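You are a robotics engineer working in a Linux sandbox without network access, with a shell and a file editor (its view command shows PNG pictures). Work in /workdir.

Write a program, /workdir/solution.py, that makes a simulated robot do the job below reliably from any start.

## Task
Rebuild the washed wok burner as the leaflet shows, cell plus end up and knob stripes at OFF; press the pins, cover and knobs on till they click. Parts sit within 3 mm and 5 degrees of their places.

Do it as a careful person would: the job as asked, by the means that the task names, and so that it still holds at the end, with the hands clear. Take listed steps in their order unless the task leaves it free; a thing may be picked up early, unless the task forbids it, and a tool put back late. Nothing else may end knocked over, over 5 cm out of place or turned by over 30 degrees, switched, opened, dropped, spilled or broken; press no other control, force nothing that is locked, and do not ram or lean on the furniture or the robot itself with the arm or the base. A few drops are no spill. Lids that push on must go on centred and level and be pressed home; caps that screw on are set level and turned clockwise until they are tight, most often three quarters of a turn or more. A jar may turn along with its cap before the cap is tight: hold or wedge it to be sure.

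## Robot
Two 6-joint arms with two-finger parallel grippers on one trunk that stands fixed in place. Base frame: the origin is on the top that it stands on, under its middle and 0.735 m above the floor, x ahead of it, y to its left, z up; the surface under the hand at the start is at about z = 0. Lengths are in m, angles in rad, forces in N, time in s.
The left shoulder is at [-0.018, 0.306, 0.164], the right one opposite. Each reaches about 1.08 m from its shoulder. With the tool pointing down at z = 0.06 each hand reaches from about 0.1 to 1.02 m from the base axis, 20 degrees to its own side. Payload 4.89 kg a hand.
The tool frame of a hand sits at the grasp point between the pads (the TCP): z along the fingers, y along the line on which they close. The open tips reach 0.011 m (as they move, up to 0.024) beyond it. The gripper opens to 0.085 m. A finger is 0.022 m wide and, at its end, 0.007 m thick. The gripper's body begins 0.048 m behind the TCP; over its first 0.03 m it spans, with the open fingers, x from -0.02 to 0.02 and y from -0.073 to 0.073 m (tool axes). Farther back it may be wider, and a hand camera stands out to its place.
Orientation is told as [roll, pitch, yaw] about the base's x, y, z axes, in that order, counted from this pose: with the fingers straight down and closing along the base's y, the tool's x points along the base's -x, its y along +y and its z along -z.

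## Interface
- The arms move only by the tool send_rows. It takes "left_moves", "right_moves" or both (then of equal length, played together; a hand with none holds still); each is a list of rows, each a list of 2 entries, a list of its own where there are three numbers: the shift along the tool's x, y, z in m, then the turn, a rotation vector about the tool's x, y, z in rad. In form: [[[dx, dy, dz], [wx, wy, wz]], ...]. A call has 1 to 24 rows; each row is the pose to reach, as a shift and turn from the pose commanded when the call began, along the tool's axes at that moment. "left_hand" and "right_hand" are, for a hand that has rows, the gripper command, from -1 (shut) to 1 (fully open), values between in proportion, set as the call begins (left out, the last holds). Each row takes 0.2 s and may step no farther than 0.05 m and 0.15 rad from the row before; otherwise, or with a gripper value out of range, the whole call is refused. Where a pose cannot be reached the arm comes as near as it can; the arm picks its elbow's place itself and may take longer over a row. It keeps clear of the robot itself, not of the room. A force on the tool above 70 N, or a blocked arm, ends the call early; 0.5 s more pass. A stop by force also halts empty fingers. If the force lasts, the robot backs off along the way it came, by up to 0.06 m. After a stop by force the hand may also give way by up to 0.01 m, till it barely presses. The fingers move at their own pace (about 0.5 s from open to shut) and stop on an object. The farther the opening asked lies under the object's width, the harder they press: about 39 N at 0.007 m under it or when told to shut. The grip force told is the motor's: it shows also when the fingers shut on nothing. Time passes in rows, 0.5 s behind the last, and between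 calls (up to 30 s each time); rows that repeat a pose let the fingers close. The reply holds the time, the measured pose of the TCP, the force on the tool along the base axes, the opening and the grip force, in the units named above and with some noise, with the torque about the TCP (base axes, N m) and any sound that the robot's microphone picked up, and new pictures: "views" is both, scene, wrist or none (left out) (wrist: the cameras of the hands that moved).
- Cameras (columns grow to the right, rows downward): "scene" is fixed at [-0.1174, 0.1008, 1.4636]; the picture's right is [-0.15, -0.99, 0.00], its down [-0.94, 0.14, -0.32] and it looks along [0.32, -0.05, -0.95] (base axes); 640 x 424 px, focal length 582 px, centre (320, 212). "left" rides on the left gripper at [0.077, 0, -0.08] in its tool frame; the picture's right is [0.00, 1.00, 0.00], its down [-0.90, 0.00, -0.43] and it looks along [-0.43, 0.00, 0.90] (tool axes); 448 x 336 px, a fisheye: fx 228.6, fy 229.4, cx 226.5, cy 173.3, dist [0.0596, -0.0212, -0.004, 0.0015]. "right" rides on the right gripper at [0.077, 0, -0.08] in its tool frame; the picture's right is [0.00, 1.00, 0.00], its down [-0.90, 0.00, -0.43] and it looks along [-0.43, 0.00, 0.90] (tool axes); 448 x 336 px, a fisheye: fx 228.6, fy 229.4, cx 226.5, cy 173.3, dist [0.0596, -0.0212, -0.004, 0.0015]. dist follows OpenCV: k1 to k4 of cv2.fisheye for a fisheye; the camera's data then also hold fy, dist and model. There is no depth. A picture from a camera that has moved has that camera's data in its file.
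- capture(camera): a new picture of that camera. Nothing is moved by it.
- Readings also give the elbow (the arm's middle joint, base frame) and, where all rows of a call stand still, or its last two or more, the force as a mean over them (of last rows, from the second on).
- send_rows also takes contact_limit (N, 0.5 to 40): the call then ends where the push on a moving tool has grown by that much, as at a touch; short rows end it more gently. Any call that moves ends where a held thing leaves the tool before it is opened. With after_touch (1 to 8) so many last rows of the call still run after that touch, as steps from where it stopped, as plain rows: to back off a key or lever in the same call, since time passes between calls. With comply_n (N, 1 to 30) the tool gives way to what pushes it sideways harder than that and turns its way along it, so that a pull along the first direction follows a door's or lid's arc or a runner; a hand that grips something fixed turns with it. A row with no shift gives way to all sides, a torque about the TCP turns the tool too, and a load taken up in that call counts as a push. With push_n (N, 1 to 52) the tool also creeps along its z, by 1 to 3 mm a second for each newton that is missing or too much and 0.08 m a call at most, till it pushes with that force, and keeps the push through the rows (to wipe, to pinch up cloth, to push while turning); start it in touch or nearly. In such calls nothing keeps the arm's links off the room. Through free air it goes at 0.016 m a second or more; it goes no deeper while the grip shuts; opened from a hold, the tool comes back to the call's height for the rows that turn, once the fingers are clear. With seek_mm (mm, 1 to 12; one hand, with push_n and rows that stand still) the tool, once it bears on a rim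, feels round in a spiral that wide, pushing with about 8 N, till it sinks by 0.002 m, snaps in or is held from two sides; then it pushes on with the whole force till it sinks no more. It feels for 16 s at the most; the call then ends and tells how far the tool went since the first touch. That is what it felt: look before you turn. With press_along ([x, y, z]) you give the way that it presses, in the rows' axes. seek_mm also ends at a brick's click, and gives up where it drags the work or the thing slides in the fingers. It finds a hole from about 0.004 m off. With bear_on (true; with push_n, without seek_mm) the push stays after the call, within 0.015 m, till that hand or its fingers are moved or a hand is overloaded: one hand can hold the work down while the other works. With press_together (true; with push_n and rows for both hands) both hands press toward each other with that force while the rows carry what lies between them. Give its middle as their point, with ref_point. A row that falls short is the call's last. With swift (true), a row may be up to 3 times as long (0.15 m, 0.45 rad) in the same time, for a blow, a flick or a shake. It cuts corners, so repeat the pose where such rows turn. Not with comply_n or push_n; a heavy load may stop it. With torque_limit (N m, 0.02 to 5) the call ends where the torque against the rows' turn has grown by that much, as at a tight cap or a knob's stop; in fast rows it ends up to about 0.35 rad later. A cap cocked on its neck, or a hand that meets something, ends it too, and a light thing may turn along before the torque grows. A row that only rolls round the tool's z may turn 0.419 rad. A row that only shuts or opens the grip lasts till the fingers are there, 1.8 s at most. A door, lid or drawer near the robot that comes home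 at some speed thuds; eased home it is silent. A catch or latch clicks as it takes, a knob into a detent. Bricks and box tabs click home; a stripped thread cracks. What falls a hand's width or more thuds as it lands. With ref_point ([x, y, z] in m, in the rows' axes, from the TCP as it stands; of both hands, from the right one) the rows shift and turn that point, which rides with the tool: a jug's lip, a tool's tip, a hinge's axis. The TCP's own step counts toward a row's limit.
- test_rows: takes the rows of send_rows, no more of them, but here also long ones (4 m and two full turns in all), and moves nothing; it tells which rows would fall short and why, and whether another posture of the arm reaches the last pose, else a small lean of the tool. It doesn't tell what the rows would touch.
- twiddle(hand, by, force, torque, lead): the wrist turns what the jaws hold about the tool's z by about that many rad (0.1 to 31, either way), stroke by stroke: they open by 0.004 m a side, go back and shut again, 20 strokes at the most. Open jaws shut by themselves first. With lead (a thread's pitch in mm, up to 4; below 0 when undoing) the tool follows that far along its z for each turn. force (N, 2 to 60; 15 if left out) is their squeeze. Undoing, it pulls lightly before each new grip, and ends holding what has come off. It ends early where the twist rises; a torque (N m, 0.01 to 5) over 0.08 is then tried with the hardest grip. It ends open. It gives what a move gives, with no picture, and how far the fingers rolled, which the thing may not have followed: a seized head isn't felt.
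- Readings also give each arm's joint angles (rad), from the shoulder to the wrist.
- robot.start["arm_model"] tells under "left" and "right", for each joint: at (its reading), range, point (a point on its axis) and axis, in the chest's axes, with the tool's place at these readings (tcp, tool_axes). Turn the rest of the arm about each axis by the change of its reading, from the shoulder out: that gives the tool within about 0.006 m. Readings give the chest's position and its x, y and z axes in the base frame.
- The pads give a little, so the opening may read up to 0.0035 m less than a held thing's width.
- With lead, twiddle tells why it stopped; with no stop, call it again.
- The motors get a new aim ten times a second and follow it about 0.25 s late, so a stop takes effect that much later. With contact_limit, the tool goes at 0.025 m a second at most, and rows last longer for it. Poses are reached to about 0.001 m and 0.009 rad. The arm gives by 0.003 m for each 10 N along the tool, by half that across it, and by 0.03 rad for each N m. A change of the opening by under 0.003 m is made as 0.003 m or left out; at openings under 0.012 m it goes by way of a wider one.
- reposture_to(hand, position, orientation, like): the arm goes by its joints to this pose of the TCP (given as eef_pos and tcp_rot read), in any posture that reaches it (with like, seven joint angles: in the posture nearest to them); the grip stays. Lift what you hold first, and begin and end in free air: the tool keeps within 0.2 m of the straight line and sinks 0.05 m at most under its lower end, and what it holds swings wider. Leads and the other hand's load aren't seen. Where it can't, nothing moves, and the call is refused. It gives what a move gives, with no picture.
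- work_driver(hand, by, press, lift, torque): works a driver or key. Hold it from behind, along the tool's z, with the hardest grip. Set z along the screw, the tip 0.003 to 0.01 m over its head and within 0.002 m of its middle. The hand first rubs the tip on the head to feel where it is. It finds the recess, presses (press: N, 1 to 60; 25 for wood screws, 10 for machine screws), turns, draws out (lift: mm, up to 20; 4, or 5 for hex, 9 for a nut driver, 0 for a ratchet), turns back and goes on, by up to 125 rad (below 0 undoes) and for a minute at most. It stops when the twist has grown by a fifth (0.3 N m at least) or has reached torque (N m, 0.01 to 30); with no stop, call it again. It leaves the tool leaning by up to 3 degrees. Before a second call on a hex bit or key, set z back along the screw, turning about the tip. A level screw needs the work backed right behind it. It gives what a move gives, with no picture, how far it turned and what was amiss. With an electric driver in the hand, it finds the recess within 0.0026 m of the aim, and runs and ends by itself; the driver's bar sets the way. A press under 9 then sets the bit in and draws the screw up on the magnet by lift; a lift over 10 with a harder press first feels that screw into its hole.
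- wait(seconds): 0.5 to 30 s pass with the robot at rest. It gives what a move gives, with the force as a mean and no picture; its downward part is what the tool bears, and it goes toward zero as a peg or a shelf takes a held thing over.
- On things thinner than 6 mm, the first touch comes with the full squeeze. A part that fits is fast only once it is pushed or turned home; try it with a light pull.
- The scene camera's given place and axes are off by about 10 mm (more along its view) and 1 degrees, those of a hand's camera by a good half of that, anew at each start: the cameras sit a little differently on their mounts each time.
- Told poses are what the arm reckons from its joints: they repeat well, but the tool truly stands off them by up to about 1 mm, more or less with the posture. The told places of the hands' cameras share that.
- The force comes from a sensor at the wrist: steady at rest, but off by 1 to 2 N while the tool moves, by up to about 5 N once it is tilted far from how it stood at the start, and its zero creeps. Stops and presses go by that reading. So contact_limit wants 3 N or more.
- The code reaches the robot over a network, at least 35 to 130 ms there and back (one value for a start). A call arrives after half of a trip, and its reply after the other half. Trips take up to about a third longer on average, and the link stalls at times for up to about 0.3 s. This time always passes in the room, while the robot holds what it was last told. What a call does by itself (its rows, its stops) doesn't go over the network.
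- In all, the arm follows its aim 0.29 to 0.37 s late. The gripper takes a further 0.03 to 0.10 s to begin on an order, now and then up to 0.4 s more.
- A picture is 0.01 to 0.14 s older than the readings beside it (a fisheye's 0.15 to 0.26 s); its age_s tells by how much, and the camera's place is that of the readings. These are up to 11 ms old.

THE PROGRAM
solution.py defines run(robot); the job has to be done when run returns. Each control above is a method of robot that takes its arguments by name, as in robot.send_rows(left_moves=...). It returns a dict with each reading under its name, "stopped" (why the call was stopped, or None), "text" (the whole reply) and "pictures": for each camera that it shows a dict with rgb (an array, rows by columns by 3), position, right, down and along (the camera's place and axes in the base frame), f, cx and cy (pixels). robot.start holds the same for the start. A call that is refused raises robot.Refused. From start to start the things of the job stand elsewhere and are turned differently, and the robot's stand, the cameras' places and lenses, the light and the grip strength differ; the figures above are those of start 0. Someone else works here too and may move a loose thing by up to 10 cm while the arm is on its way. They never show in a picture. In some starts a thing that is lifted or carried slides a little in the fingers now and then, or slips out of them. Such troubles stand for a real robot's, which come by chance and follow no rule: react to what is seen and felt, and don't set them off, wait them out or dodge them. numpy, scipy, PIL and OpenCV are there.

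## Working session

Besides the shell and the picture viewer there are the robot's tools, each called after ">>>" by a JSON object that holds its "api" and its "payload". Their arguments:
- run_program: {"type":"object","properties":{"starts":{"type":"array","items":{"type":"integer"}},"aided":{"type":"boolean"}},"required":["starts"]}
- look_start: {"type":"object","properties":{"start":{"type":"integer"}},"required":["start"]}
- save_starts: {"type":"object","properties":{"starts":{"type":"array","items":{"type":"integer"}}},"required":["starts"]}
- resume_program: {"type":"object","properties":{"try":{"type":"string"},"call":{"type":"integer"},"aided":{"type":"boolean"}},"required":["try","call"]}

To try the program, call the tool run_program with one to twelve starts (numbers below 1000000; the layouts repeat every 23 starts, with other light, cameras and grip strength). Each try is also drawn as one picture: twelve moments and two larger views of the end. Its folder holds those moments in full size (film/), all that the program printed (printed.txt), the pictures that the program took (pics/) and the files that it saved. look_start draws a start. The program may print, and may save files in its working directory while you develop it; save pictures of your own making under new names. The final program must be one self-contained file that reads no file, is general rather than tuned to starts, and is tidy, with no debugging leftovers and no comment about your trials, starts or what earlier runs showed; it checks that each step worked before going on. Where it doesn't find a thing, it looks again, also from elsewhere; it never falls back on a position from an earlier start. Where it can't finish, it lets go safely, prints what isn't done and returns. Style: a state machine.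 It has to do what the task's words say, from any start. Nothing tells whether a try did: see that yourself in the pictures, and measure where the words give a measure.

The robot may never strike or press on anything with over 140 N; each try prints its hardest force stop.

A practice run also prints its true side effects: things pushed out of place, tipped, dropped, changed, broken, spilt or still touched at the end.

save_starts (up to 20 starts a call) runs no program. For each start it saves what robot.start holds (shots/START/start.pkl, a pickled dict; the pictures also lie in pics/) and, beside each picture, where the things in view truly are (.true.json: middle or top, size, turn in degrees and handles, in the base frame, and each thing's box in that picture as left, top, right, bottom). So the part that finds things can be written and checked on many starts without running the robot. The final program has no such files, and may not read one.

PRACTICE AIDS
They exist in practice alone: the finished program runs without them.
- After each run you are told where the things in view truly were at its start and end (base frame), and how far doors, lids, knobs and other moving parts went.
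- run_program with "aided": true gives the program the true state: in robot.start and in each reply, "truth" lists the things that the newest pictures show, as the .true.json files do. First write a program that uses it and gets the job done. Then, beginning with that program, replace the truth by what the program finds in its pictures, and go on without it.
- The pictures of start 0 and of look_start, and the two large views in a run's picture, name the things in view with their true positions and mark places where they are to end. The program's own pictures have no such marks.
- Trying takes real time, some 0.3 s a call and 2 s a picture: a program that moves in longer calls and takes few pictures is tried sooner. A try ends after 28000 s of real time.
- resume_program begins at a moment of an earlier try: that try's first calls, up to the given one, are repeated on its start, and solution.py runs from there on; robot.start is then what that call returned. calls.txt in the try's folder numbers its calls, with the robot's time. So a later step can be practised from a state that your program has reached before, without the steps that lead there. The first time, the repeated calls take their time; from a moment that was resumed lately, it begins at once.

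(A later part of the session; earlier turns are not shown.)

```bash
cd /workdir; cat src/i_job*
```

```text
# ---------------------------------------------------------------- the state machine

MOST_SETBACKS = 9
MOST_SETBACKS_IN_ALL = 40


class Job(Worker):
    """Each state is a method that does one step, checks it and returns the next state."""

    def __init__(self, robot):
        super().__init__(robot)
        self.part = self.seat = self.plan = self.target = None
        self.in_hand, self.surveyed = [], False
        self.setbacks = self.all_setbacks = self.tries_in_hand = 0

    def work(self):
        state = self.survey
        while state:
            trace('--', state.__name__, round(self.arms.reply['t'], 1))  # dev
            try:
                state = state()
            except Trouble as trouble:
                print(f'Trouble with the {self.part.kind.name if self.part else "survey"}: {trouble}')
                self.setbacks += 1
                self.all_setbacks += 1
                hopeless = self.setbacks > MOST_SETBACKS or self.all_setbacks > MOST_SETBACKS_IN_ALL
                state = self.give_up if hopeless else self.recover

    # States that find things

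    def survey(self):
        """Finds the case, the table's edges and the parts from scratch."""
        scene = self.scene
        hints = [] if scene.case is None else [scene.case]
        scene.case = scene.mat = None
        scene.forget(scene.parts)
        self.views = [self.snap(hand) for hand in HANDS]
        for hand in HANDS:
            self.calibrate(hand, hints)
            self.sweep(hand)
            scene.find_leaflet(self.views)
        for hand in HANDS:
            scene.calibrate(hand, self.views)
        scene.find_mat(self.views)
        scene.find_parts(self.views, scene.area)
        trace('coarse done')  # dev
        points = [part.middle for part in scene.loose() if part.pose is not None and part.kind.model.size < 0.05] * 4
        self.examine(np.array(points + list(self.table_points(square(scene.store(), 0.25)))), 14, 10)
        scene.forget(scene.loose())
        scene.find_mat(self.views)
        scene.find_parts(self.views, scene.area)
        self.surveyed = True
        after_survey(self)  # dev
        return self.choose

    def choose(self):
        """Picks the next part in the leaflet's order, and a free seat for it."""
        scene = self.scene
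        if not self.surveyed:
            return self.survey
        if not scene.loose():
            return self.inspect
        kind = scene.loose()[0].kind
        self.part = min((part for part in scene.loose() if part.kind is kind), key=Part.rank)
        self.seat = next(seat for seat in kind.seats if not any(seat is part.seat for part in scene.parts))
        trace('Next:', kind.name)  # dev
        return self.search if self.part.pose is None else self.reach

    def search(self):
        """Looks for the part where it went missing, then ever farther off."""
        scene, part, self.views = self.scene, self.part, []
        middle = scene.store() if part.last is None else part.last
        for reach, pictures, leeway in ((0.12, 3, 0), (0.12, 3, 0), (0.27, 8, 0.03), (2, 12, 0.03), (2, 12, 0.07)):
            self.examine(self.table_points(square(middle, reach)), pictures, 4)
            part.pose = self.locate(middle, reach, part.kind.least - leeway)
            if part.pose is not None:
                return self.choose
        self.surveyed = False
        self.setbacks += 3
        raise Trouble('it was not found')

    # States that move a part

    def reach(self):
        """Brings a hand over the part; one that can't be gripped well is first to go to a free place."""
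        scene, part = self.scene, self.part
        planner = Planner(self.arms, scene, part, min(self.setbacks, 3))
        plan = planner.best(scene.case @ self.seat) if tilt(part.pose) < 1.1 else None
        if plan is None or tilt(plan.hold @ DOWN) > 0.7 and self.setbacks < 5:
            plan = planner.by_stages() or plan
        if plan is None:
            part.troubles += 1
            scene.forget([other for other in scene.loose()
                          if other.pose is not None and norm(other.middle - part.middle) < 0.08])
            raise Trouble('there is no way to grip it')
        trace('plan', part.kind.name, plan.hand, round(plan.cost, 1), 'lean', round(tilt(plan.hold @ DOWN), 2), plan.opening, plan.to_seat or (plan.goal[:3, 3], tilt(plan.goal)))  # dev
        self.plan = plan
        self.travel(plan.hand, above(part.pose @ plan.hold, HOVER), plan.opening)
        self.confirm()
        return self.take

    def take(self):
        """Comes down gently, grips the part and lifts it."""
        arms, part, plan = self.arms, self.part, self.plan
        hand, pose = plan.hand, part.pose @ plan.hold
        self.move(above(pose, 0.03), 0.025, rest=0)
        self.come_down(0.005)
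        self.confirm()
        if norm((arms.pose(hand) - part.pose @ plan.hold)[:3, 3]) > 1.5 * MM:
            self.come_down(0.002)
        plan.hold = pinched(plan.hold, inverse(part.pose) @ arms.pose(hand))
        arms.grip(hand, 0)
        trace('grip', arms.width(hand), arms.force(hand), arms.reply[hand + '_grip_force'])  # dev
        if not self.gripping():
            arms.grip(hand, plan.opening)
            self.scene.forget([part])
            raise Trouble('the fingers did not close on it')
        points = part.kind.model.edges[:, 0]
        points = carry(inverse(plan.hold), points[::len(points) // 60 + 1])
        arms.load[hand] = np.column_stack([points, np.full(len(points), 2 * MM)])
        self.held, self.in_hand, self.tries_in_hand = part, [], 0
        self.move(above(pose, HOVER), 0.015)
        trace('lift', arms.width(hand), arms.force(hand), arms.reply[hand + '_wrist_torque'], extras(arms.reply))  # dev
        self.watch()
        return self.bring if plan.to_seat else self.set_down

    def set_down(self):
        """Sets the held part on the table, to be gripped anew."""
        plan = self.plan
        self.travel(plan.hand, shift(z=HOVER) @ plan.goal @ plan.hold)
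        self.watch()
        self.target = plan.goal @ plan.hold
        self.move(shift(z=0.014) @ self.target, 0.02)
        self.lower(0.001)
        self.let_go()
        self.part.pose = plan.goal
        self.setbacks += 1
        return self.choose

    def bring(self):
        """Carries the part to just over its seat."""
        plan, entry = self.plan, self.part.kind.entry * MM
        self.travel(plan.hand, shift(z=entry + 0.035) @ plan.goal @ plan.hold)
        self.aim()
        self.move(shift(z=entry + 0.012) @ self.target, 0.025)
        self.aim()
        return self.insert

    def insert(self):
        """Lowers the part till it touches, feels for the way in where it is caught, and presses it home."""
        arms, kind = self.arms, self.part.kind
        arms.clicked, unloaded = False, arms.bearing(self.plan.hand)
        self.lower(0.002)
        limit = kind.proud * MM
        if kind.model is PIN:
            limit = max(self.short() - MM, 6 * MM)
            self.push(10, 6)
        if self.short() > limit and not arms.clicked:
            self.push(10, 3, seek_mm=4)
        if not self.gripping():
            raise Trouble('it has slipped out')
        if self.short() > limit and not arms.clicked:
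            raise Trouble('it did not go in')
        if kind.model is KNOB and not arms.clicked:
            self.true_up()
        if kind.press and not arms.clicked:
            self.push(kind.press, 10)
        if kind.model is PIN and not arms.clicked and not self.holds_fast(unloaded):
            raise Trouble('it did not go in')
        return self.release

    def release(self):
        self.let_go()
        self.part.pose = self.plan.goal
        return self.press if self.part.kind.press and not self.arms.clicked else self.check

    def press(self):
        """Presses on the part's top with the closed fingers, as the grip alone has not clicked it home."""
        arms, part, hand = self.arms, self.part, self.plan.hand
        top = carry(part.pose, (part.kind.model.edges[:, 0, 2].max() + fingertip(0)) * UP)
        self.target = shift(*top) @ turn(2, heading(arms.pose(hand) @ DOWN)) @ DOWN
        self.travel(hand, shift(z=0.02) @ self.target, 0)
        self.lower(0.002)
        for _ in range(2):
            if not arms.clicked and self.short() < part.kind.proud * MM:
                self.push(34, 8)
        self.move(shift(z=0.03) @ self.target, 0.015)
        return self.check

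    def check(self):
        """Looks at the part on its seat."""
        arms, part, hand = self.arms, self.part, self.plan.hand
        arms.grip(hand, OPEN)
        self.views = [self.snap(hand)]
        self.verify(part, self.seat, arms.clicked or not part.kind.press)
        self.setbacks = 0
        return self.choose

    def inspect(self):
        """Looks the finished burner over for parts that have been pushed off their seats since."""
        self.views = []
        self.examine(carry(self.scene.case, nearby(0.14, 0.04) + [-0.04, 0, 0.11]), 4, 3)
        for part in self.scene.parts:
            if part.kind.model in (BURNER, ARM):
                self.part = part
                self.verify(part, part.seat, True)
            else: self.measure_seated(part, closest(self.views, part.middle))  # dev
        return self.finish

    def finish(self):
        for hand in HANDS:
            self.park(hand)
        print('All parts are in place.')

    # States that deal with trouble

    def recover(self):
        """Tries the seat again with a part that is still held; failing that, starts over with it."""
        if not self.plan:
            return self.choose
        arms, hand = self.arms, self.plan.hand
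        if self.held:
            arms.grip(hand, 0)
            trace('recover', arms.width(hand), extras(arms.reply))  # dev
            if not self.gripping():
                self.part.pose, self.part.last = None, arms.pose(hand)[:3, 3]
                self.empty_hand()
        arms.line(hand, self.raised(hand, arms.pose(hand), self.gauge(hand)), 0.008)
        if not self.held:
            return self.choose
        self.tries_in_hand += 1
        if self.tries_in_hand > 1 or not self.surveyed:
            self.plan.goal, self.plan.to_seat = self.part.pose, False
        return self.bring if self.plan.to_seat else self.set_down

    def give_up(self):
        """Puts back what is held, takes the hands away and tells what is left."""
        try:
            if self.held:
                self.plan.goal = self.part.pose
                self.set_down()
            for hand in HANDS:
                self.park(hand)
        except Trouble as trouble:
            print('Trouble while stopping:', trouble)
        print('Not done:', ', '.join(part.kind.name for part in self.scene.loose()) or 'taking the hands away')

    # The steps that the states are made of

    def move(self, pose, step, **options):
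        stopped = self.arms.line(self.plan.hand, pose, step, **options)
        if stopped:
            raise Trouble(f'the hand was stopped: {stopped}')

    def come_down(self, step):
        """Brings the open fingers round the part; they may touch the ground there, but nothing sooner."""
        arms, hand = self.arms, self.plan.hand
        self.target = self.part.pose @ self.plan.hold
        stopped = arms.line(hand, self.target, step, contact_limit=8)
        trace('down', stopped and stopped[:60], between(arms.pose(hand), self.target)[0] / MM, arms.force(hand))  # dev
        if stopped and self.short() > 2.5 * MM:
            self.scene.forget([self.part])
            raise Trouble('the fingers met something on their way down')
        if stopped:
            self.move(shift(z=0.5 * MM) @ arms.pose(hand), step)

    def lower(self, step):
        """Comes down toward the target till something bears."""
        self.arms.line(self.plan.hand, shift(z=-0.012) @ self.target, step, contact_limit=5)
        report(self, 'in')  # dev

    def push(self, force, rows, **options):
        pose = self.arms.pose(self.plan.hand)
        self.arms.send(self.plan.hand, [pose] * rows, push_n=force, press_along=(-pose[2, :3]).tolist(), **options)
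        report(self, 'push')  # dev

    def holds_fast(self, unloaded):
        """Whether the held part resists a light pull."""
        arms, hand = self.arms, self.plan.hand
        for _ in range(3):
            rise = GIVE * max(arms.bearing(hand) - unloaded + 6, 0)
            arms.line(hand, shift(z=rise) @ arms.pose(hand), 0.003, rest=3)
            report(self, 'pull')  # dev
            if arms.bearing(hand) - unloaded < -2.5:
                return self.gripping()
        return False

    def short(self):
        """How far the hand still is over its target."""
        return (self.arms.pose(self.plan.hand) - self.target)[2, 3]

    def gripping(self):
        return abs(self.arms.width(self.plan.hand) - self.plan.width) < 3 * MM + 0.02 * self.plan.width

    def empty_hand(self):
        self.held, self.arms.load[self.plan.hand] = None, NO_BALLS

    def let_go(self):
        arms, hand = self.arms, self.plan.hand
        arms.grip(hand, self.plan.width + RELEASE)
        trace('open', arms.width(hand), arms.force(hand), extras(arms.reply))  # dev
        self.empty_hand()
        arms.line(hand, shift(z=0.045) @ arms.pose(hand), 0.015)

    def locate(self, middle, reach, least):
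        """Looks closely at whatever is like the missing part, on its seat or near a point; its pose or None."""
        scene, part, model = self.scene, self.part, self.part.kind.model
        seat, seen = scene.case @ self.seat, []
        near = closest(self.views, carry(seat, model.middle))
        if len(near) > 1 and (pose := scene.measure_seated(part, near, seat, least - 0.1)) is not None:
            return pose
        for suspect in scene.suspects(part.kind, self.views, middle, reach):
            point = carry(suspect, model.middle)
            if all(norm(point - other) > TILE / 2 for other in seen):
                seen.append(point)
                self.examine(carry(suspect, model.corners) + 2 * MM * UP, 2, 0.5)
                if (pose := scene.identify(part.kind, self.views, suspect, least)) is not None:
                    return pose
        return None

    def confirm(self):
        """Makes sure that the part is still under the hand, and measures its place anew."""
        part, model = self.part, self.part.kind.model
        views, hiders = [self.snap(self.plan.hand)], Solids(self.scene.things(part))
        if len(views[0].outline(model, part.pose, hiders)[0]) < 20:
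            return
        slack = [0.004, 0.004, 1e-6, 1e-6, 1e-6, 1e-6 if part.kind.round and tilt(part.pose) < 0.1 else 0.05]
        pose = fit(model, part.pose, views, slack, hiders, (4, 3, 2, 1.5))
        trace('confirm', ((pose - part.pose)[:3, 3] / MM).round(1), round(match(model, pose, views, hiders), 2))  # dev
        note(self, model, pose)  # dev
        if match(model, pose, views, hiders) < (0.21 if model is PIN else 0.33):
            self.scene.forget([part])
            raise Trouble('it is no longer where it was')
        part.pose = pose

    def watch(self):
        """Takes a picture of the held part and measures how it sits between the fingers."""
        if not self.gripping():
            raise Trouble('it has slipped out')
        plan = self.plan
        tool, view = self.arms.pose(plan.hand), self.snap(plan.hand)
        views = self.in_hand + [view.carried(inverse(tool))]
        pose, self.in_hand = held_pose(self.part.kind.model, inverse(plan.hold), views, -tool[2, :3])
        trace('watch', (between(inverse(plan.hold), pose)[0] / MM).round(1), np.degrees(between(inverse(plan.hold), pose)[1]).round(1))  # dev
        note(self, self.part.kind.model, tool @ pose)  # dev
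        plan.hold = inverse(pose)
        return view

    def aim(self):
        """Measures the held part and the case in one picture, and sets the tool's target at the seat."""
        scene, plan = self.scene, self.plan
        view = self.watch()
        held = moved(self.arms.pose(plan.hand) @ inverse(plan.hold), self.part.kind.model.solids)
        case = scene.fit_case([view], held)
        if case is None:
            self.surveyed = False
            raise Trouble('the case is no longer where it was')
        note(self, CASE, case)  # dev
        self.target = case @ inverse(scene.case) @ plan.goal @ plan.hold

    def true_up(self):
        """Turns the knob on its spindle, before it is pressed on, till the stripe points to OFF."""
        arms, plan = self.arms, self.plan
        self.watch()
        knob = arms.pose(plan.hand) @ inverse(plan.hold)
        error = wrap(heading(plan.goal) - heading(knob))
        trace('true up', round(math.degrees(error), 1))  # dev
        if abs(error) > 0.03:
            arms.line(plan.hand, knob @ turn(2, error) @ plan.hold, rest=2)

    def measure_seated(self, part, views):
        """The part's pose and its seat's as the views show them; the first is None if it isn't there."""
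        case = self.scene.fit_case(views, moved(part.pose, part.kind.model.solids))
        seat = part.pose if case is None else case @ inverse(self.scene.case) @ part.pose
        return self.scene.measure_seated(part, views, seat), seat

    def verify(self, part, seat, fast):
        """Counts a part as seated if it is fast and the views, more of them where there is doubt, show it there."""
        part.seat = None
        for pictures, limit in ((0, 0.6), (2, 0.75), (2, 0.9)):
            self.examine(part.middle + nearby(0.03, 0.02) + part.kind.model.size * UP, pictures, 0)
            pose, place = self.measure_seated(part, closest(self.views, part.middle))
            if fast and pose is not None and astray(part.kind, pose, place) < limit:
                part.seat = seat
                return
        self.scene.forget([part])
        part.pose = pose
        raise Trouble('it does not sit in its place' if fast else 'it has not clicked home')


def run(robot):
    Job(robot).work()
```

```bash
cd /workdir; cat src/f_scene*
```

```text
# ---------------------------------------------------------------- finding things

CELL_SIZE, CUBE, TILE = 0.002, 0.005, 0.05
STANDING = [0.01, 0.01, 1e-6, 1e-6, 1e-6, 0.2]
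LOOSE = [0.01, 0.01, 0.01, 0.3, 0.3, 0.3]
GROUND = [box((-2000, -2000, -100), (2000, 2000, 0)), tube(0, 52, 0, 20),
          tube(0, 76, 0, 60, 60, 420), tube(0, 76, 0, 60, 60, -420)]


def colour_map(image, colour):
    """How much each pixel of a balanced picture looks like the named colour."""
    red, green, blue = np.moveaxis(image, -1, 0)
    warmth = (red - blue) / (red + blue + 0.1)
    if colour == 'dark':
        return ramp(-np.maximum(np.maximum(red, green), blue), -0.55, -0.35)
    if colour == 'teal':
        return ramp((green - red) / (green + red + 0.1), 0.005, 0.035) * ramp(green, 0.3, 0.5)
    if colour == 'blue':
        return ramp(-warmth, 0.1, 0.22)
    hue = (green - blue) / np.maximum(red - blue, 0.01)
    low, high = {'red': (-0.4, 0.2), 'copper': (0.15, 0.52), 'brass': (0.52, 1.1)}[colour]
    return ramp(warmth, 0.12, 0.3) * ramp(hue, low - 0.05, low + 0.05) * ramp(-hue, -high - 0.05, -high + 0.05)


def flank(model, pose, radius, heights, views, hiders):
    """The colours that the views show on a round part's side at these heights (mm)."""
    colours = [np.zeros((0, 3))]
    for view in views:
        eye = carry(inverse(pose), view.eye)
        points = (np.outer(heights, UP) + radius * unit(eye * [1, 1, 0])) * MM
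        pixels, seen = view.sees(carry(pose, points))
        seen &= ~model.bulk.hide(points, eye) & ~hiders.hide(carry(pose, points), view.eye)
        colours.append(sample(view.image, pixels)[seen])
    return np.vstack(colours)


def tint(colours, colour):
    return colour_map(colours, colour).sum() / max(len(colours), 1)


def chart(views, area, height, colour, hiders):
    """Edge directions and a colour on a level plane, as all the views together show them."""
    coarse = flat_grid(*(np.arange(low, high, 4 * CELL_SIZE) for low, high in area), height)
    size = (coarse.shape[1] * 4, coarse.shape[0] * 4)
    total, weights = np.zeros((*size[::-1], 3), np.float32), np.full(size[::-1], 0.15, np.float32)
    for view in views:
        pixels, seen = view.sees(coarse)
        distance = norm(coarse - view.eye)
        seen &= distance < 0.55
        if seen.any():
            seen[seen] = ~hiders.hide(coarse[seen], view.eye)
            weight = cv2.erode(np.float32(seen * np.minimum(0.3 / distance, 1.4) ** 3), np.ones((2, 2)))
            weight = cv2.resize(weight, size)
            flat = sample(view.image, cv2.resize(np.float32(pixels), size))
            total[..., :2] += grain(flat, 0.025) * weight[..., None]
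            if colour:
                total[..., 2] += colour_map(flat, colour) * weight
            weights += weight
    return total / weights[..., None], coarse[0, 0] - [1.5 * CELL_SIZE, 1.5 * CELL_SIZE, 0]


def stencil(model, rest, level):
    """What a chart shows of a thing in a resting pose, sliced at a level: its rims and its area."""
    edges = edges_moved(rest, model.edges)
    half = math.ceil((norm(edges[:, 0, :2]).max() + 0.012) / CELL_SIZE)
    offsets = np.arange(-half, half + 1) * CELL_SIZE
    grid = flat_grid(offsets, offsets, level - 0.5 * MM)
    distance = model.bulk.distance(carry(inverse(rest), grid.reshape(-1, 3))).reshape(grid.shape[:2])
    inside, around = distance < 0, (distance > 0.003) & (distance < 0.011)
    kernel = np.zeros(grid.shape, np.float32)
    kernel[..., 2] = inside / inside.sum() - 0.7 * around / around.sum()
    rims = edges[(np.abs(edges[:, 0, 2] - level) < 0.8 * MM) & (np.abs(edges[:, 1, 2]) < 0.1)]
    for place, tangent in rims[:, :2]:
        column, row = np.round(place[:2] / CELL_SIZE).astype(int) + half
        kernel[row, column, :2] -= doubled(tangent) / len(rims)
    return kernel


def spots(model, colour, level, rests, views, area, floor, hiders, count):
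    """The likeliest poses of a thing that rests in one of the given ways on a floor."""
    evidence, corner = chart(views, area, floor + level, colour, hiders)
    responses = [cv2.filter2D(evidence[..., channel], -1, kernel[..., channel], borderType=cv2.BORDER_CONSTANT)
                 for kernel in (stencil(model, rest, level) for rest in rests) for channel in range(3)]
    responses = np.reshape(responses, (len(rests), 3, *evidence.shape[:2]))
    rims, colours = responses[:, :2].sum(1), responses[:, 2]
    responses = np.minimum(colours + rims, 2 * colours) if colour else rims
    best = responses.max(0)
    rows, columns = np.nonzero((best == maximum_filter(best, 9)) & (best > 0.15))
    order = np.argsort(-best[rows, columns])[:count]
    return [shift(corner[0] + column * CELL_SIZE, corner[1] + row * CELL_SIZE, floor)
            @ rests[responses[:, row, column].argmax()] for row, column in zip(rows[order], columns[order])]


def resting(model, spin, up=UP):
    """The pose of a thing over the origin, with its lowest point at height 0 and this side of it up."""
    pose = turn(2, spin) @ tipped(up, UP) @ shift(*-model.middle)
    return shift(z=-carry(pose, model.edges[:, 0])[:, 2].min()) @ pose


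def side_up(model, direction):
    """Of the sides that can be up when a thing lies flat, the one nearest to a direction."""
    return unit(direction * [model is not ARM, 1, 0])


def levelled(model, pose):
    """The nearest pose in which the thing stands, lies or is upside down on level ground."""
    up, middle = pose[2, :3], shift(*carry(pose, model.middle))
    rest = unit(up * UP) if abs(up[2]) > 0.7 else side_up(model, up)
    return middle @ tipped(pose[:3, :3] @ rest, UP) @ inverse(middle) @ pose


@functools.cache
def attitudes(model):
    """Turns that cover all the ways in which a thing can lie."""
    step = np.clip(0.011 / model.size, 0.13, 0.3)
    count = int(2 * TURN / step ** 2)
    spins = np.arange(0, TURN, step if model is ARM else TURN)
    return Rotation.from_euler('ZYZ', [(2.4 * k, math.acos(1 - (2 * k + 1) / count), spin)
                                       for k in range(count) for spin in spins]).as_matrix()


class Space:
    """The space over one tile of the table as a grid of cubes, to seek a part that may lie any way."""

    def __init__(self, kind, views, centre, solids):
        self.kind, self.model = kind, kind.model
        margin = self.model.size + 2 * CUBE
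        axes = [np.arange(low - margin, high + margin, CUBE) for low, high in (*square(centre, TILE / 2), (0, 0.14))]
        self.shape = [len(axis) for axis in axes]
        self.strides = np.array([self.shape[1] * self.shape[2], self.shape[2], 1])
        points = self.points = np.stack(np.meshgrid(*axes, indexing='ij'), -1).reshape(-1, 3)
        self.inner = np.all(np.abs(points - points.mean(0)) < np.ptp(points, axis=0) / 2 - margin + CUBE, 1)
        self.clearance = solids.around(points[::7], 0.02).distance(points)
        free, (votes, vetoes), sights = self.clearance > -CUBE / 2, np.zeros((2, len(points))), []
        for view in closest(views, np.r_[centre[:2], 0.03], 10):
            pixels, seen = view.sees(points)
            seen &= free & (norm(points - view.eye) < 0.42)
            if seen.any():
                between_them = solids.around(np.linspace(points[seen][::40], view.eye, 12).reshape(-1, 3), 0.02)
                seen[seen] = ~between_them.hide(points[seen] + CUBE / 2 * UP, view.eye)
                level = self.likeness(view)[tuple(np.round(pixels[seen, ::-1]).astype(int).T)]
                votes[seen] += level > 0.5
                vetoes[seen] += level < 0.2
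                sights.append((view, seen))
        self.likely = self.grown(votes >= 2 + 3 * vetoes, 1)
        self.possible = self.grown((self.clearance > 0) & (votes >= 3 * vetoes), 1)
        self.sights = sorted(sights, key=lambda sight: -(1 / norm(points[sight[1] & self.likely] - sight[0].eye)).sum())[:5]

    def likeness(self, view):
        """For each pixel, whether it may show the part: by its colour, or else by an edge nearby."""
        if self.kind.colour in ('white', None):
            return cv2.dilate(np.float32(2 * norm(view.grain)), np.ones((11, 11)))
        return cv2.dilate(colour_map(view.image, self.kind.colour), np.ones((3, 3)))

    def grown(self, cubes, steps):
        return maximum_filter(cubes.reshape(self.shape), 2 * steps + 1).ravel()

    def steps(self, vectors):
        return np.round(vectors / CUBE).astype(int) @ self.strides

    def fitting(self):
        """Turns and middles with which the part would touch something and lie where it may be."""
        model, found = self.model, [np.zeros((0, 2), int)]
        inside = model.filling[model.filling[:, 2] < self.kind.painted * MM, :3] - model.middle
        hollow = max(model.bulk.distance(model.middle[None])[0], 0)
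        middles = np.flatnonzero(self.inner & self.grown(self.likely, round(hollow / CUBE)))
        for index, attitude in enumerate(attitudes(model) if len(middles) else ()):
            cubes, steps = middles, self.steps(inside @ attitude.T)
            for some in (steps[:3], steps[3:]):
                cubes = cubes[self.possible[cubes[:, None] + some].all(1)]
            cubes = cubes[self.likely[cubes[:, None] + steps].mean(1) > 0.6]
            clearance = self.clearance[cubes[:, None] + self.steps((model.corners - model.middle) @ attitude.T)]
            cubes = cubes[np.abs(clearance.min(1)) < 1.2 * CUBE]
            found.append(np.column_stack([np.full(len(cubes), index), cubes]))
        trace('fitting', len(middles), sum(map(len, found)))  # dev
        found = np.random.default_rng(0).permutation(np.vstack(found))[:80000]
        return attitudes(model)[found[:, 0]], self.points[found[:, 1]]

    def agreement(self, turns, middles):
        """How well the part's contour in each pose runs along edges, give or take some pixels."""
        edges, angles = self.model.edges[::2], np.arange(8) * TURN / 8
        places = edges[:, 0] - self.model.middle
        total, counts = np.zeros(len(turns)), np.full(len(turns), 25.0)
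        for view, sight in self.sights:
            field = np.maximum(view.grain @ np.float32([np.cos(angles), np.sin(angles)]), 0)
            field = cv2.dilate(field, np.ones((7, 7)))
            field = cv2.GaussianBlur(field - 0.7 * field.mean(-1, keepdims=True), (0, 0), 1.75)
            for some in np.array_split(np.arange(len(turns)), len(turns) // 2000 + 1):
                eyes = np.einsum('nji,nj->ni', turns[some], view.eye - middles[some])
                first, second = (eyes @ edges[:, face].T > (edges[:, face] * places).sum(1) for face in (2, 3))
                poses, picked = np.nonzero(first != second)
                points, tangents = (np.einsum('nij,nj->ni', turns[some[poses]], vectors[picked])
                                    for vectors in (places, edges[:, 1]))
                points += middles[some[poses]]
                seen = sight.take(self.steps(points - self.points[0]), mode='clip')
                poses, points, tangents = some[poses[seen]], points[seen], tangents[seen]
                pixels = view.project(points)
                along = view.project(points + MM * tangents) - pixels
                bins = np.round(np.arctan2(along[:, 1], along[:, 0]) * 16 / TURN + 4).astype(int) % 8
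                columns, rows = np.clip(np.round(pixels).astype(int), 0, np.array(field.shape[1::-1]) - 1).T
                total += np.bincount(poses, field[rows, columns, bins], len(total))
                counts += np.bincount(poses, minlength=len(total))
        return total / counts

    def poses(self, count):
        """Of all the poses that fit, some different ones that agree best with the views."""
        model, found = self.model, []
        turns, middles = self.fitting()
        scores = self.agreement(turns, middles)
        for index in np.argsort(-scores)[:1500]:
            pose = shift(*middles[index] - turns[index] @ model.middle)
            pose[:3, :3] = turns[index]
            if len(found) < count and scores[index] > 0.12 and apart(model, pose, found) > 0.007:
                found.append(pose)
        return found


def apart(model, pose, others):
    """How far a thing's ends in one pose are at least from where they are in the others."""
    marks = model.corners if model is ARM else model.middle + np.outer([-1, 1], model.size * UP)
    return min((norm(carry(pose, marks) - carry(other, marks)).max() for other in others), default=math.inf)


def peaks(scores, count):
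    """The highest peaks of scores that go round a circle."""
    found = np.flatnonzero(scores == maximum_filter(scores, 9, mode='wrap'))
    return found[np.argsort(-scores[found])][:count]


def square(point, reach):
    return np.add.outer(point[:2], [-reach, reach])


def closest(views, point, count=5, hiders=Solids(GROUND)):
    """The nearest views that show a point well."""
    distances = [view.remoteness(point[None], hiders)[0] for view in views]
    return [views[index] for index in np.argsort(distances)[:count] if distances[index] < math.inf]


def stripe_turned(pose, views):
    """A knob's pose, turned so that its x runs along the white stripe, and how clear that is."""
    angles = np.linspace(0, TURN, 120, endpoint=False)
    radii = np.linspace(5, 16, 8)[:, None] * MM
    points = carry(pose, np.stack(np.broadcast_arrays(radii * np.cos(angles), radii * np.sin(angles), 0.024), -1))
    total, counts = np.zeros(len(angles)), np.full(len(angles), 0.5)
    for view in views:
        pixels, seen = view.sees(points)
        level = sample(view.image, pixels).mean(-1)
        sides = np.maximum(np.roll(level, 12, 1), np.roll(level, -12, 1))
        total += ((level - sides) / (level + sides + 0.1) * seen).sum(0)
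        counts += seen.sum(0)
    score = total / counts
    near = np.abs(wrap(angles - angles[score.argmax()])) < 0.3
    mean = (np.maximum(score - score.max() / 2, 0) * near * np.exp(1j * angles)).sum()
    return pose @ turn(2, np.angle(mean)), score.max()


def stripe_aligned(pose, views):
    """A knob's pose, turned so that its x runs exactly along the edges of its stripe."""
    pose = stripe_turned(pose, views)[0]
    stripe = fit(STRIPE, pose, views, [MM, MM, 1e-6, 1e-6, 1e-6, 0.1], None, (3, 2, 1.5, 1.5), pose[:3, :3])
    return pose @ turn(2, between(pose, stripe)[1][2])


def doubt(kind, pose, views, hiders):
    """How much the colours and marks at a pose speak against a part of this kind."""
    model = kind.model
    if model in (KNOB, COVER):
        facing = [view for view in views if unit(carry(inverse(pose), view.eye))[2] > 0.35]
        return 0.3 * (bool(facing) and (stripe_turned(pose, facing)[1] > 0.1) != (model is KNOB))
    if model is CELL:
        foot, top = (tint(flank(model, pose, 16.4, heights, views, hiders), 'red') for heights in ((5, 12), (48, 55)))
        return 0.3 * (top > foot)
    if model is PIN:
        body = flank(model, pose, 5.8, (16, 22, 28), views, hiders)
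        return 0.3 * ((tint(body, 'copper') > 0.3) != (kind.colour == 'copper'))
< truncated lines 279-385 >
...= total / counts
            return places[score.argmax() + 2] if score.max() > 0.13 else None

        along = np.arange(0, 0.6, 0.02)
        found = (edge(np.arange(-0.45, -1.2, -0.002), along, 1), edge(np.arange(0.45, 1.2, 0.002), along, 1),
                 edge(np.arange(0.6, 1.0, 0.002), np.arange(-0.5, 0, 0.02), 0))
        self.right, self.left, self.far = (old if new is None else new for old, new
                                           in zip((self.right, self.left, self.far), found))
        return dict(zip(('right', 'left', 'far'), found))

    def burner_spots(self, views):
        """The likeliest places of the case's black ring."""
        return spots(CASE, 'dark', 0.1, [np.eye(4)], views, self.area, 0, Solids(self.walls()), 2)

    def find_case(self, hand, views):
        """Tries every heading of the case, and keeps the first that bears a close fit."""
        own = [view for view in views if view.hand == hand]
        for spot in self.burner_spots(own):
            near = closest(own, carry(spot, [0, 0, 0.1]), 4)
            poses = [spot @ turn(2, spin) for spin in np.arange(0, TURN, 0.07)]
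            scores = np.array([sum(best_shift(CASE, pose, [view], nearby(0.016, 0.002))[0] for view in near)
                               for pose in poses])
            for index in peaks(scores, 2):
                self.case = poses[index]
                if self.calibrate(hand, views):
                    return True
                self.case = None
        return False

    def calibrate(self, hand, views):
        """Fits the case and the way that this hand's camera sits on its mount."""
        own = [view for view in views if view.hand == hand]
        case = self.case
        for reaches in ((14, 12, 10, 8, 6), (6, 4, 3), (3, 2, 1.5)):
            hiders = Solids(self.on_case(case))
            case = fit(CASE, case, own, STANDING, hiders, reaches, calibrate=True)
        trace('calibrate', hand, match(CASE, case, own, hiders), case[:2, 3], heading(case))  # dev
        if match(CASE, case, own, hiders) < 0.68:
            self.mounts[hand] = np.eye(4)
            return False
        self.case = case
        for part in self.parts:
            part.pose = part.pose if part.seat is None else case @ part.seat
        return True

    def find_leaflet(self, views):
        hiders = Solids(moved(self.case, CASE.solids))
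        score, pose = max((best_shift(LEAFLET, shift(x, y), views, nearby(0.03, 0.004), hiders)
                           for x in self.far - np.array([0.17, 0.23])
                           for y in np.arange(self.right + 0.23, self.left - 0.2, 0.06)), key=lambda entry: entry[0])
        self.leaflet = pose if score > 0.2 else None

    def find_mat(self, views):
        """Finds the drying board by its colour, and its heading by its edges and the racked arms."""
        known, self.mat = self.mat, None
        hiders = Solids(self.things())
        if known is not None:
            self.mat = fit(MAT, known, closest(views, carry(known, MAT.middle), 8), STANDING, hiders, (3, 2, 1.5))
            return
        evidence, corner = chart(views, self.area, 0.008, 'teal', hiders)
        teal = cv2.GaussianBlur(np.float32(evidence[..., 2] > 0.2), (0, 0), 40, borderType=cv2.BORDER_CONSTANT)
        middle = corner + CELL_SIZE * np.r_[np.unravel_index(teal.argmax(), teal.shape)[::-1], 0]
        near = closest(views, middle, 5)
        scores, poses = zip(*(best_shift(MAT, shift(*middle[:2]) @ turn(2, spin) @ shift(*-MAT.middle[:2]),
                                         near, nearby(0.036, 0.003), hiders) for spin in np.arange(0, TURN, 0.045)))
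        best = 0.3
        for index in peaks(np.array(scores), 4):
            pose = fit(MAT, poses[index], near, STANDING, hiders)
            racked = np.mean([match(ARM, pose @ place, near, hiders) for place in seats(RACK, 0)])
            score = match(MAT, pose, near, hiders) + racked - 0.15
            trace('mat', score, racked, pose[:2, 3], heading(pose))  # dev
            if score > best:
                best, self.mat = score, pose

    def grounded(self, points):
        """The points on the table, the mat or the deck that lie straight under or over these."""
        points, fixtures = np.array(points) * [1, 1, 0], Solids(self.fixtures())
        for height in (8, 15, DECK):
            points[fixtures.distance(points + 2 * MM * UP) < 0, 2] = height * MM
        return points

    def settled(self, model, pose):
        """The pose with the thing's lowest point on the ground under its middle."""
        ground = self.grounded([carry(pose, model.middle)])[0, 2]
        return shift(z=ground - carry(pose, model.edges[:, 0])[:, 2].min()) @ pose

    def propped(self, model, pose):
        """The pose with one side raised, where the thing stands across the mat's edge."""
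        middle, points = carry(pose, model.middle), carry(pose, model.edges[::3, 0])
        heights = np.minimum(self.grounded(points)[:, 2], 8 * MM)
        if np.ptp(heights) == 0:
            return pose
        uphill = unit((heights - heights.mean()) @ points * [1, 1, 0])
        lean = 5.5 * MM / ((points - middle) @ uphill).max()
        return nudged(pose, middle, np.r_[0, 0, 5.5 * MM - points[:, 2].min(), np.cross(uphill, UP) * min(lean, 0.4)])

    def free_places(self, part, count=4):
        """Points on the bare table with room around them, the roomiest and nearest first."""
        points = flat_grid(np.arange(0.22, 0.6, 0.02), np.arange(self.right + 0.1, self.left - 0.1, 0.02)).reshape(-1, 3)
        room = Solids(self.things()[1:] + self.walls()).distance(points) - part.kind.model.size
        worth = np.where(room > 0.03, np.minimum(room, 0.1) - 0.04 * norm(points - part.middle), -1)
        places = []
        while len(places) < count and worth.max() > -1:
            places.append(points[worth.argmax()])
            worth[norm(points - places[-1]) < 0.17] = -1
        return places

    def homes(self, kind):
        return [] if self.mat is None else [self.mat @ home for home in kind.homes]

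    def measure(self, kind, guess, views, hiders):
        """A score and a refined pose; the part is taken to rest level unless it clearly fits better otherwise."""
        model, results = kind.model, []
        if tilt(guess) < 0.001:
            level, leaning = guess, self.propped(model, guess)
        else:
            level, leaning = self.settled(model, levelled(model, guess)), guess
        grounds = self.grounded(carry(level, model.middle) + nearby(0.008, 0.008))[:, 2]
        starts = [(shift(z=step) @ level, STANDING, 0.02 * bool(step)) for step in set(grounds - grounds[4])]
        for pose, slack, handicap in starts + [(leaning, LOOSE, 0.06)]:
            pose = best_shift(model, pose, views, nearby(0.006, 0.0015), hiders)[1]
            if model is KNOB:
                pose = stripe_turned(fit(model, pose, views, slack, hiders, (4, 3)), views)[0]
            pose = fit(model, pose, views, slack, hiders, (4, 3, 2, 1.5))
            points = carry(pose, model.edges[::3, 0])
            afloat = hiders.distance(points).min() > 3 * MM or points[:, 2].min() < -3 * MM
            results.append((match(model, pose, views, hiders) - handicap - 0.3 * afloat, pose))
        score, pose = max(results, key=lambda entry: entry[0])
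        if model in (BEZEL, RING) and pose[2, 2] < 0:
            pose = pose @ shift(*2 * model.middle) @ DOWN
        return score - doubt(kind, pose, views, hiders), pose

    def scan(self, kind, area, views, count):
        """Tries an upright part's outline all over an area; gives the best poses."""
        things, shifts, tried = Solids(self.things()), nearby(0.012, 0.0015), []
        points = flat_grid(*(np.arange(low + 0.012, high, 0.024) for low, high in area)).reshape(-1, 3)
        points = self.grounded(points)
        points = points[things.distance(points + 0.02 * UP) > -0.008]
        distances = [np.where(view.sees(points + 0.02 * UP)[1] & ~things.hide(points + 0.035 * UP, view.eye),
                              norm(points - view.eye), 9) for view in views]
        for point, distance in zip(points, np.transpose(distances)):
            near = [views[index] for index in np.argsort(distance)[:4] if distance[index] < 0.4]
            around = point + nearby(0.012, 0.002) + 0.01 * UP
            if sum(norm(sample(view.grain, view.project(around))).max() > 0.3 for view in near) > 1:
                tried.append(best_shift(kind.model, shift(*point), near, shifts))
        poses = (pose for _, pose in sorted(tried, key=lambda entry: -entry[0]))
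        return list(itertools.islice((pose for pose in poses if self.vacant(kind, pose, 4 * MM)), count))

    def upright_guesses(self, kind, views, area, floors):
        """Poses at which a part of this kind may stand."""
        if kind.colour == 'white':
            return self.scan(kind, area, views, 10)
        model, hiders = kind.model, Solids(self.things())
        rests = [resting(model, spin) for spin in np.arange(0, TURN, TURN / 24 if model is ARM else TURN)]
        found = [spot for floor in floors for spot in
                 spots(model, kind.colour, kind.level * MM, rests, views, area, floor, hiders, len(kind.seats) + 5)]
        return self.homes(kind) + [self.settled(model, spot) for spot in found]

    def fallen_guesses(self, kind, views, centre, count):
        """Poses in which a part of this kind may lie or lean over one tile."""
        model, hiders, tried, found = kind.model, Solids(self.things() + self.walls()), [], []
        space = Space(kind, views, centre, hiders)
        near = [view for view, _ in space.sights]
        for pose in space.poses(count):
            pose = fit(model, pose, near, LOOSE, hiders, (9, 6, 4, 3, 2, 1.5))
            tried.append((match(model, pose, near, hiders) - doubt(kind, pose, near, hiders), pose))
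        for score, pose in sorted(tried, key=lambda entry: -entry[0]):
            if score > 0.3 and apart(model, pose, found) > 0.004 and self.vacant(kind, pose, 5 * MM):
                found.append(pose)
        return found[:4]

    def candidates(self, kind, views, guesses):
        """Scores and poses of what may be parts of this kind, the best first."""
        model, hiders, found = kind.model, Solids(self.things()), []
        for guess in guesses:
            near = closest(views, carry(guess, model.middle), 5, hiders)
            known = apart(model, guess, [pose for score, pose in found if score > 0.65]) < 0.006
            if len(near) > 1 and not known and self.vacant(kind, guess, 9 * MM):
                found.append(self.measure(kind, guess, near, hiders))
        return sorted((entry for entry in found if self.vacant(kind, entry[1])), key=lambda entry: -entry[0])

    def vacant(self, kind, pose, overlap=3 * MM):
        """Whether a part could be there without running into what is known."""
        return Solids(self.things() + self.walls()).gap(placed(pose, kind.model.filling)) > -overlap

    def find_parts(self, views, area):
        """Looks for upright parts whose places aren't known: the plainest first, as they hide the others."""
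        plain, dark = ('blue', 'brass', 'red', 'copper'), ('dark', None)
        for colours, least in ((plain, 0.58), (dark, 0.62), (plain + dark, 0.5), (('white',), 0.48)):
            missing = [part for part in self.parts if part.pose is None and part.kind.colour in colours]
            found = [(score, kind, pose) for kind in dict.fromkeys(part.kind for part in missing) for score, pose
                     in self.candidates(kind, views, self.upright_guesses(kind, views, area, [0.004]))]
            for score, kind, pose in sorted(found, key=lambda entry: -entry[0]):
                part = next((part for part in missing if part.kind is kind and part.pose is None), None)
                ok = part and score > least and self.vacant(kind, pose)  # dev
                found_trace(self, kind, score, pose, ok)  # dev
                if part and score > least and self.vacant(kind, pose):
                    part.pose = pose

    def suspects(self, kind, views, middle, reach):
        """Places near a point where a part may be: upright ones, then the others from the middle outward."""
        area = self.within(square(middle, reach))
        tiles = flat_grid(*(np.arange(low + TILE / 4, high + TILE / 4, TILE) for low, high in area)).reshape(-1, 3)
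        rings = np.array_split(tiles[np.argsort(norm(tiles - middle))], len(tiles) // 9 + 1)
        fallen = ([pose for tile in ring for pose in self.fallen_guesses(kind, views, tile, 15)] for ring in rings)
        for guesses in itertools.chain([self.upright_guesses(kind, views, area, [0.004, DECK * MM])], fallen):
            yield from (pose for score, pose in self.candidates(kind, views, guesses)[:3] if score > kind.least - 0.15)

    def identify(self, kind, views, suspect, least):
        """The pose of the part at about this one, if the views leave no doubt that it is there."""
        guesses = [suspect] + self.fallen_guesses(kind, views, carry(suspect, kind.model.middle), 60)
        found = self.candidates(kind, views, guesses)
        for score, pose in found[:2]: found_trace(self, kind, score, pose, score > least)  # dev
        return found[0][1] if found and found[0][0] > least else None

    def fit_case(self, views, hiders):
        """The case's pose as these views show it, or None if it isn't about where it was."""
        hiders = Solids(self.on_case(self.case) + hiders)
        case = fit(CASE, self.case, views, [2 * MM, 2 * MM, 0.5 * MM, 0.002, 0.002, 0.01], hiders, (4, 3, 2, 1.5))
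        trace('case', (between(self.case, case)[0] / MM).round(2), between(self.case, case)[1].round(4), round(match(CASE, case, views, hiders), 2))  # dev
        return case if match(CASE, case, views, hiders) > 0.35 else None

    def measure_seated(self, part, views, seat, least=0.25):
        """A part's pose at its seat: snug unless another fits clearly better; None if it isn't there."""
        model, hiders = part.kind.model, Solids(self.things(part)[1:])
        starts = [(seat, [MM, MM, 0.3 * MM, 0.005, 0.005, 0.01], 0)]
        starts += [(shift(z=share * part.kind.entry * MM) @ seat, LOOSE, 0.12) for share in (0, 0.5, 1)]
        results = []
        for pose, slack, handicap in starts:
            pose = fit(model, pose, views, slack, hiders, (6, 4, 3, 2, 1.5) if handicap else (3, 2, 1.5))
            results.append((match(model, pose, views, hiders) - handicap, pose))
        score, pose = max(results, key=lambda entry: entry[0])
        pose = stripe_aligned(pose, views) if model is KNOB else pose
        trace('seated', part.kind.name, [round(float(r[0]), 2) for r in results], (between(seat, pose)[0] / MM).round(1), np.degrees(between(seat, pose)[1]).round(1), round(astray(part.kind, pose, seat), 2))  # dev
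        return pose if score > least else None
```

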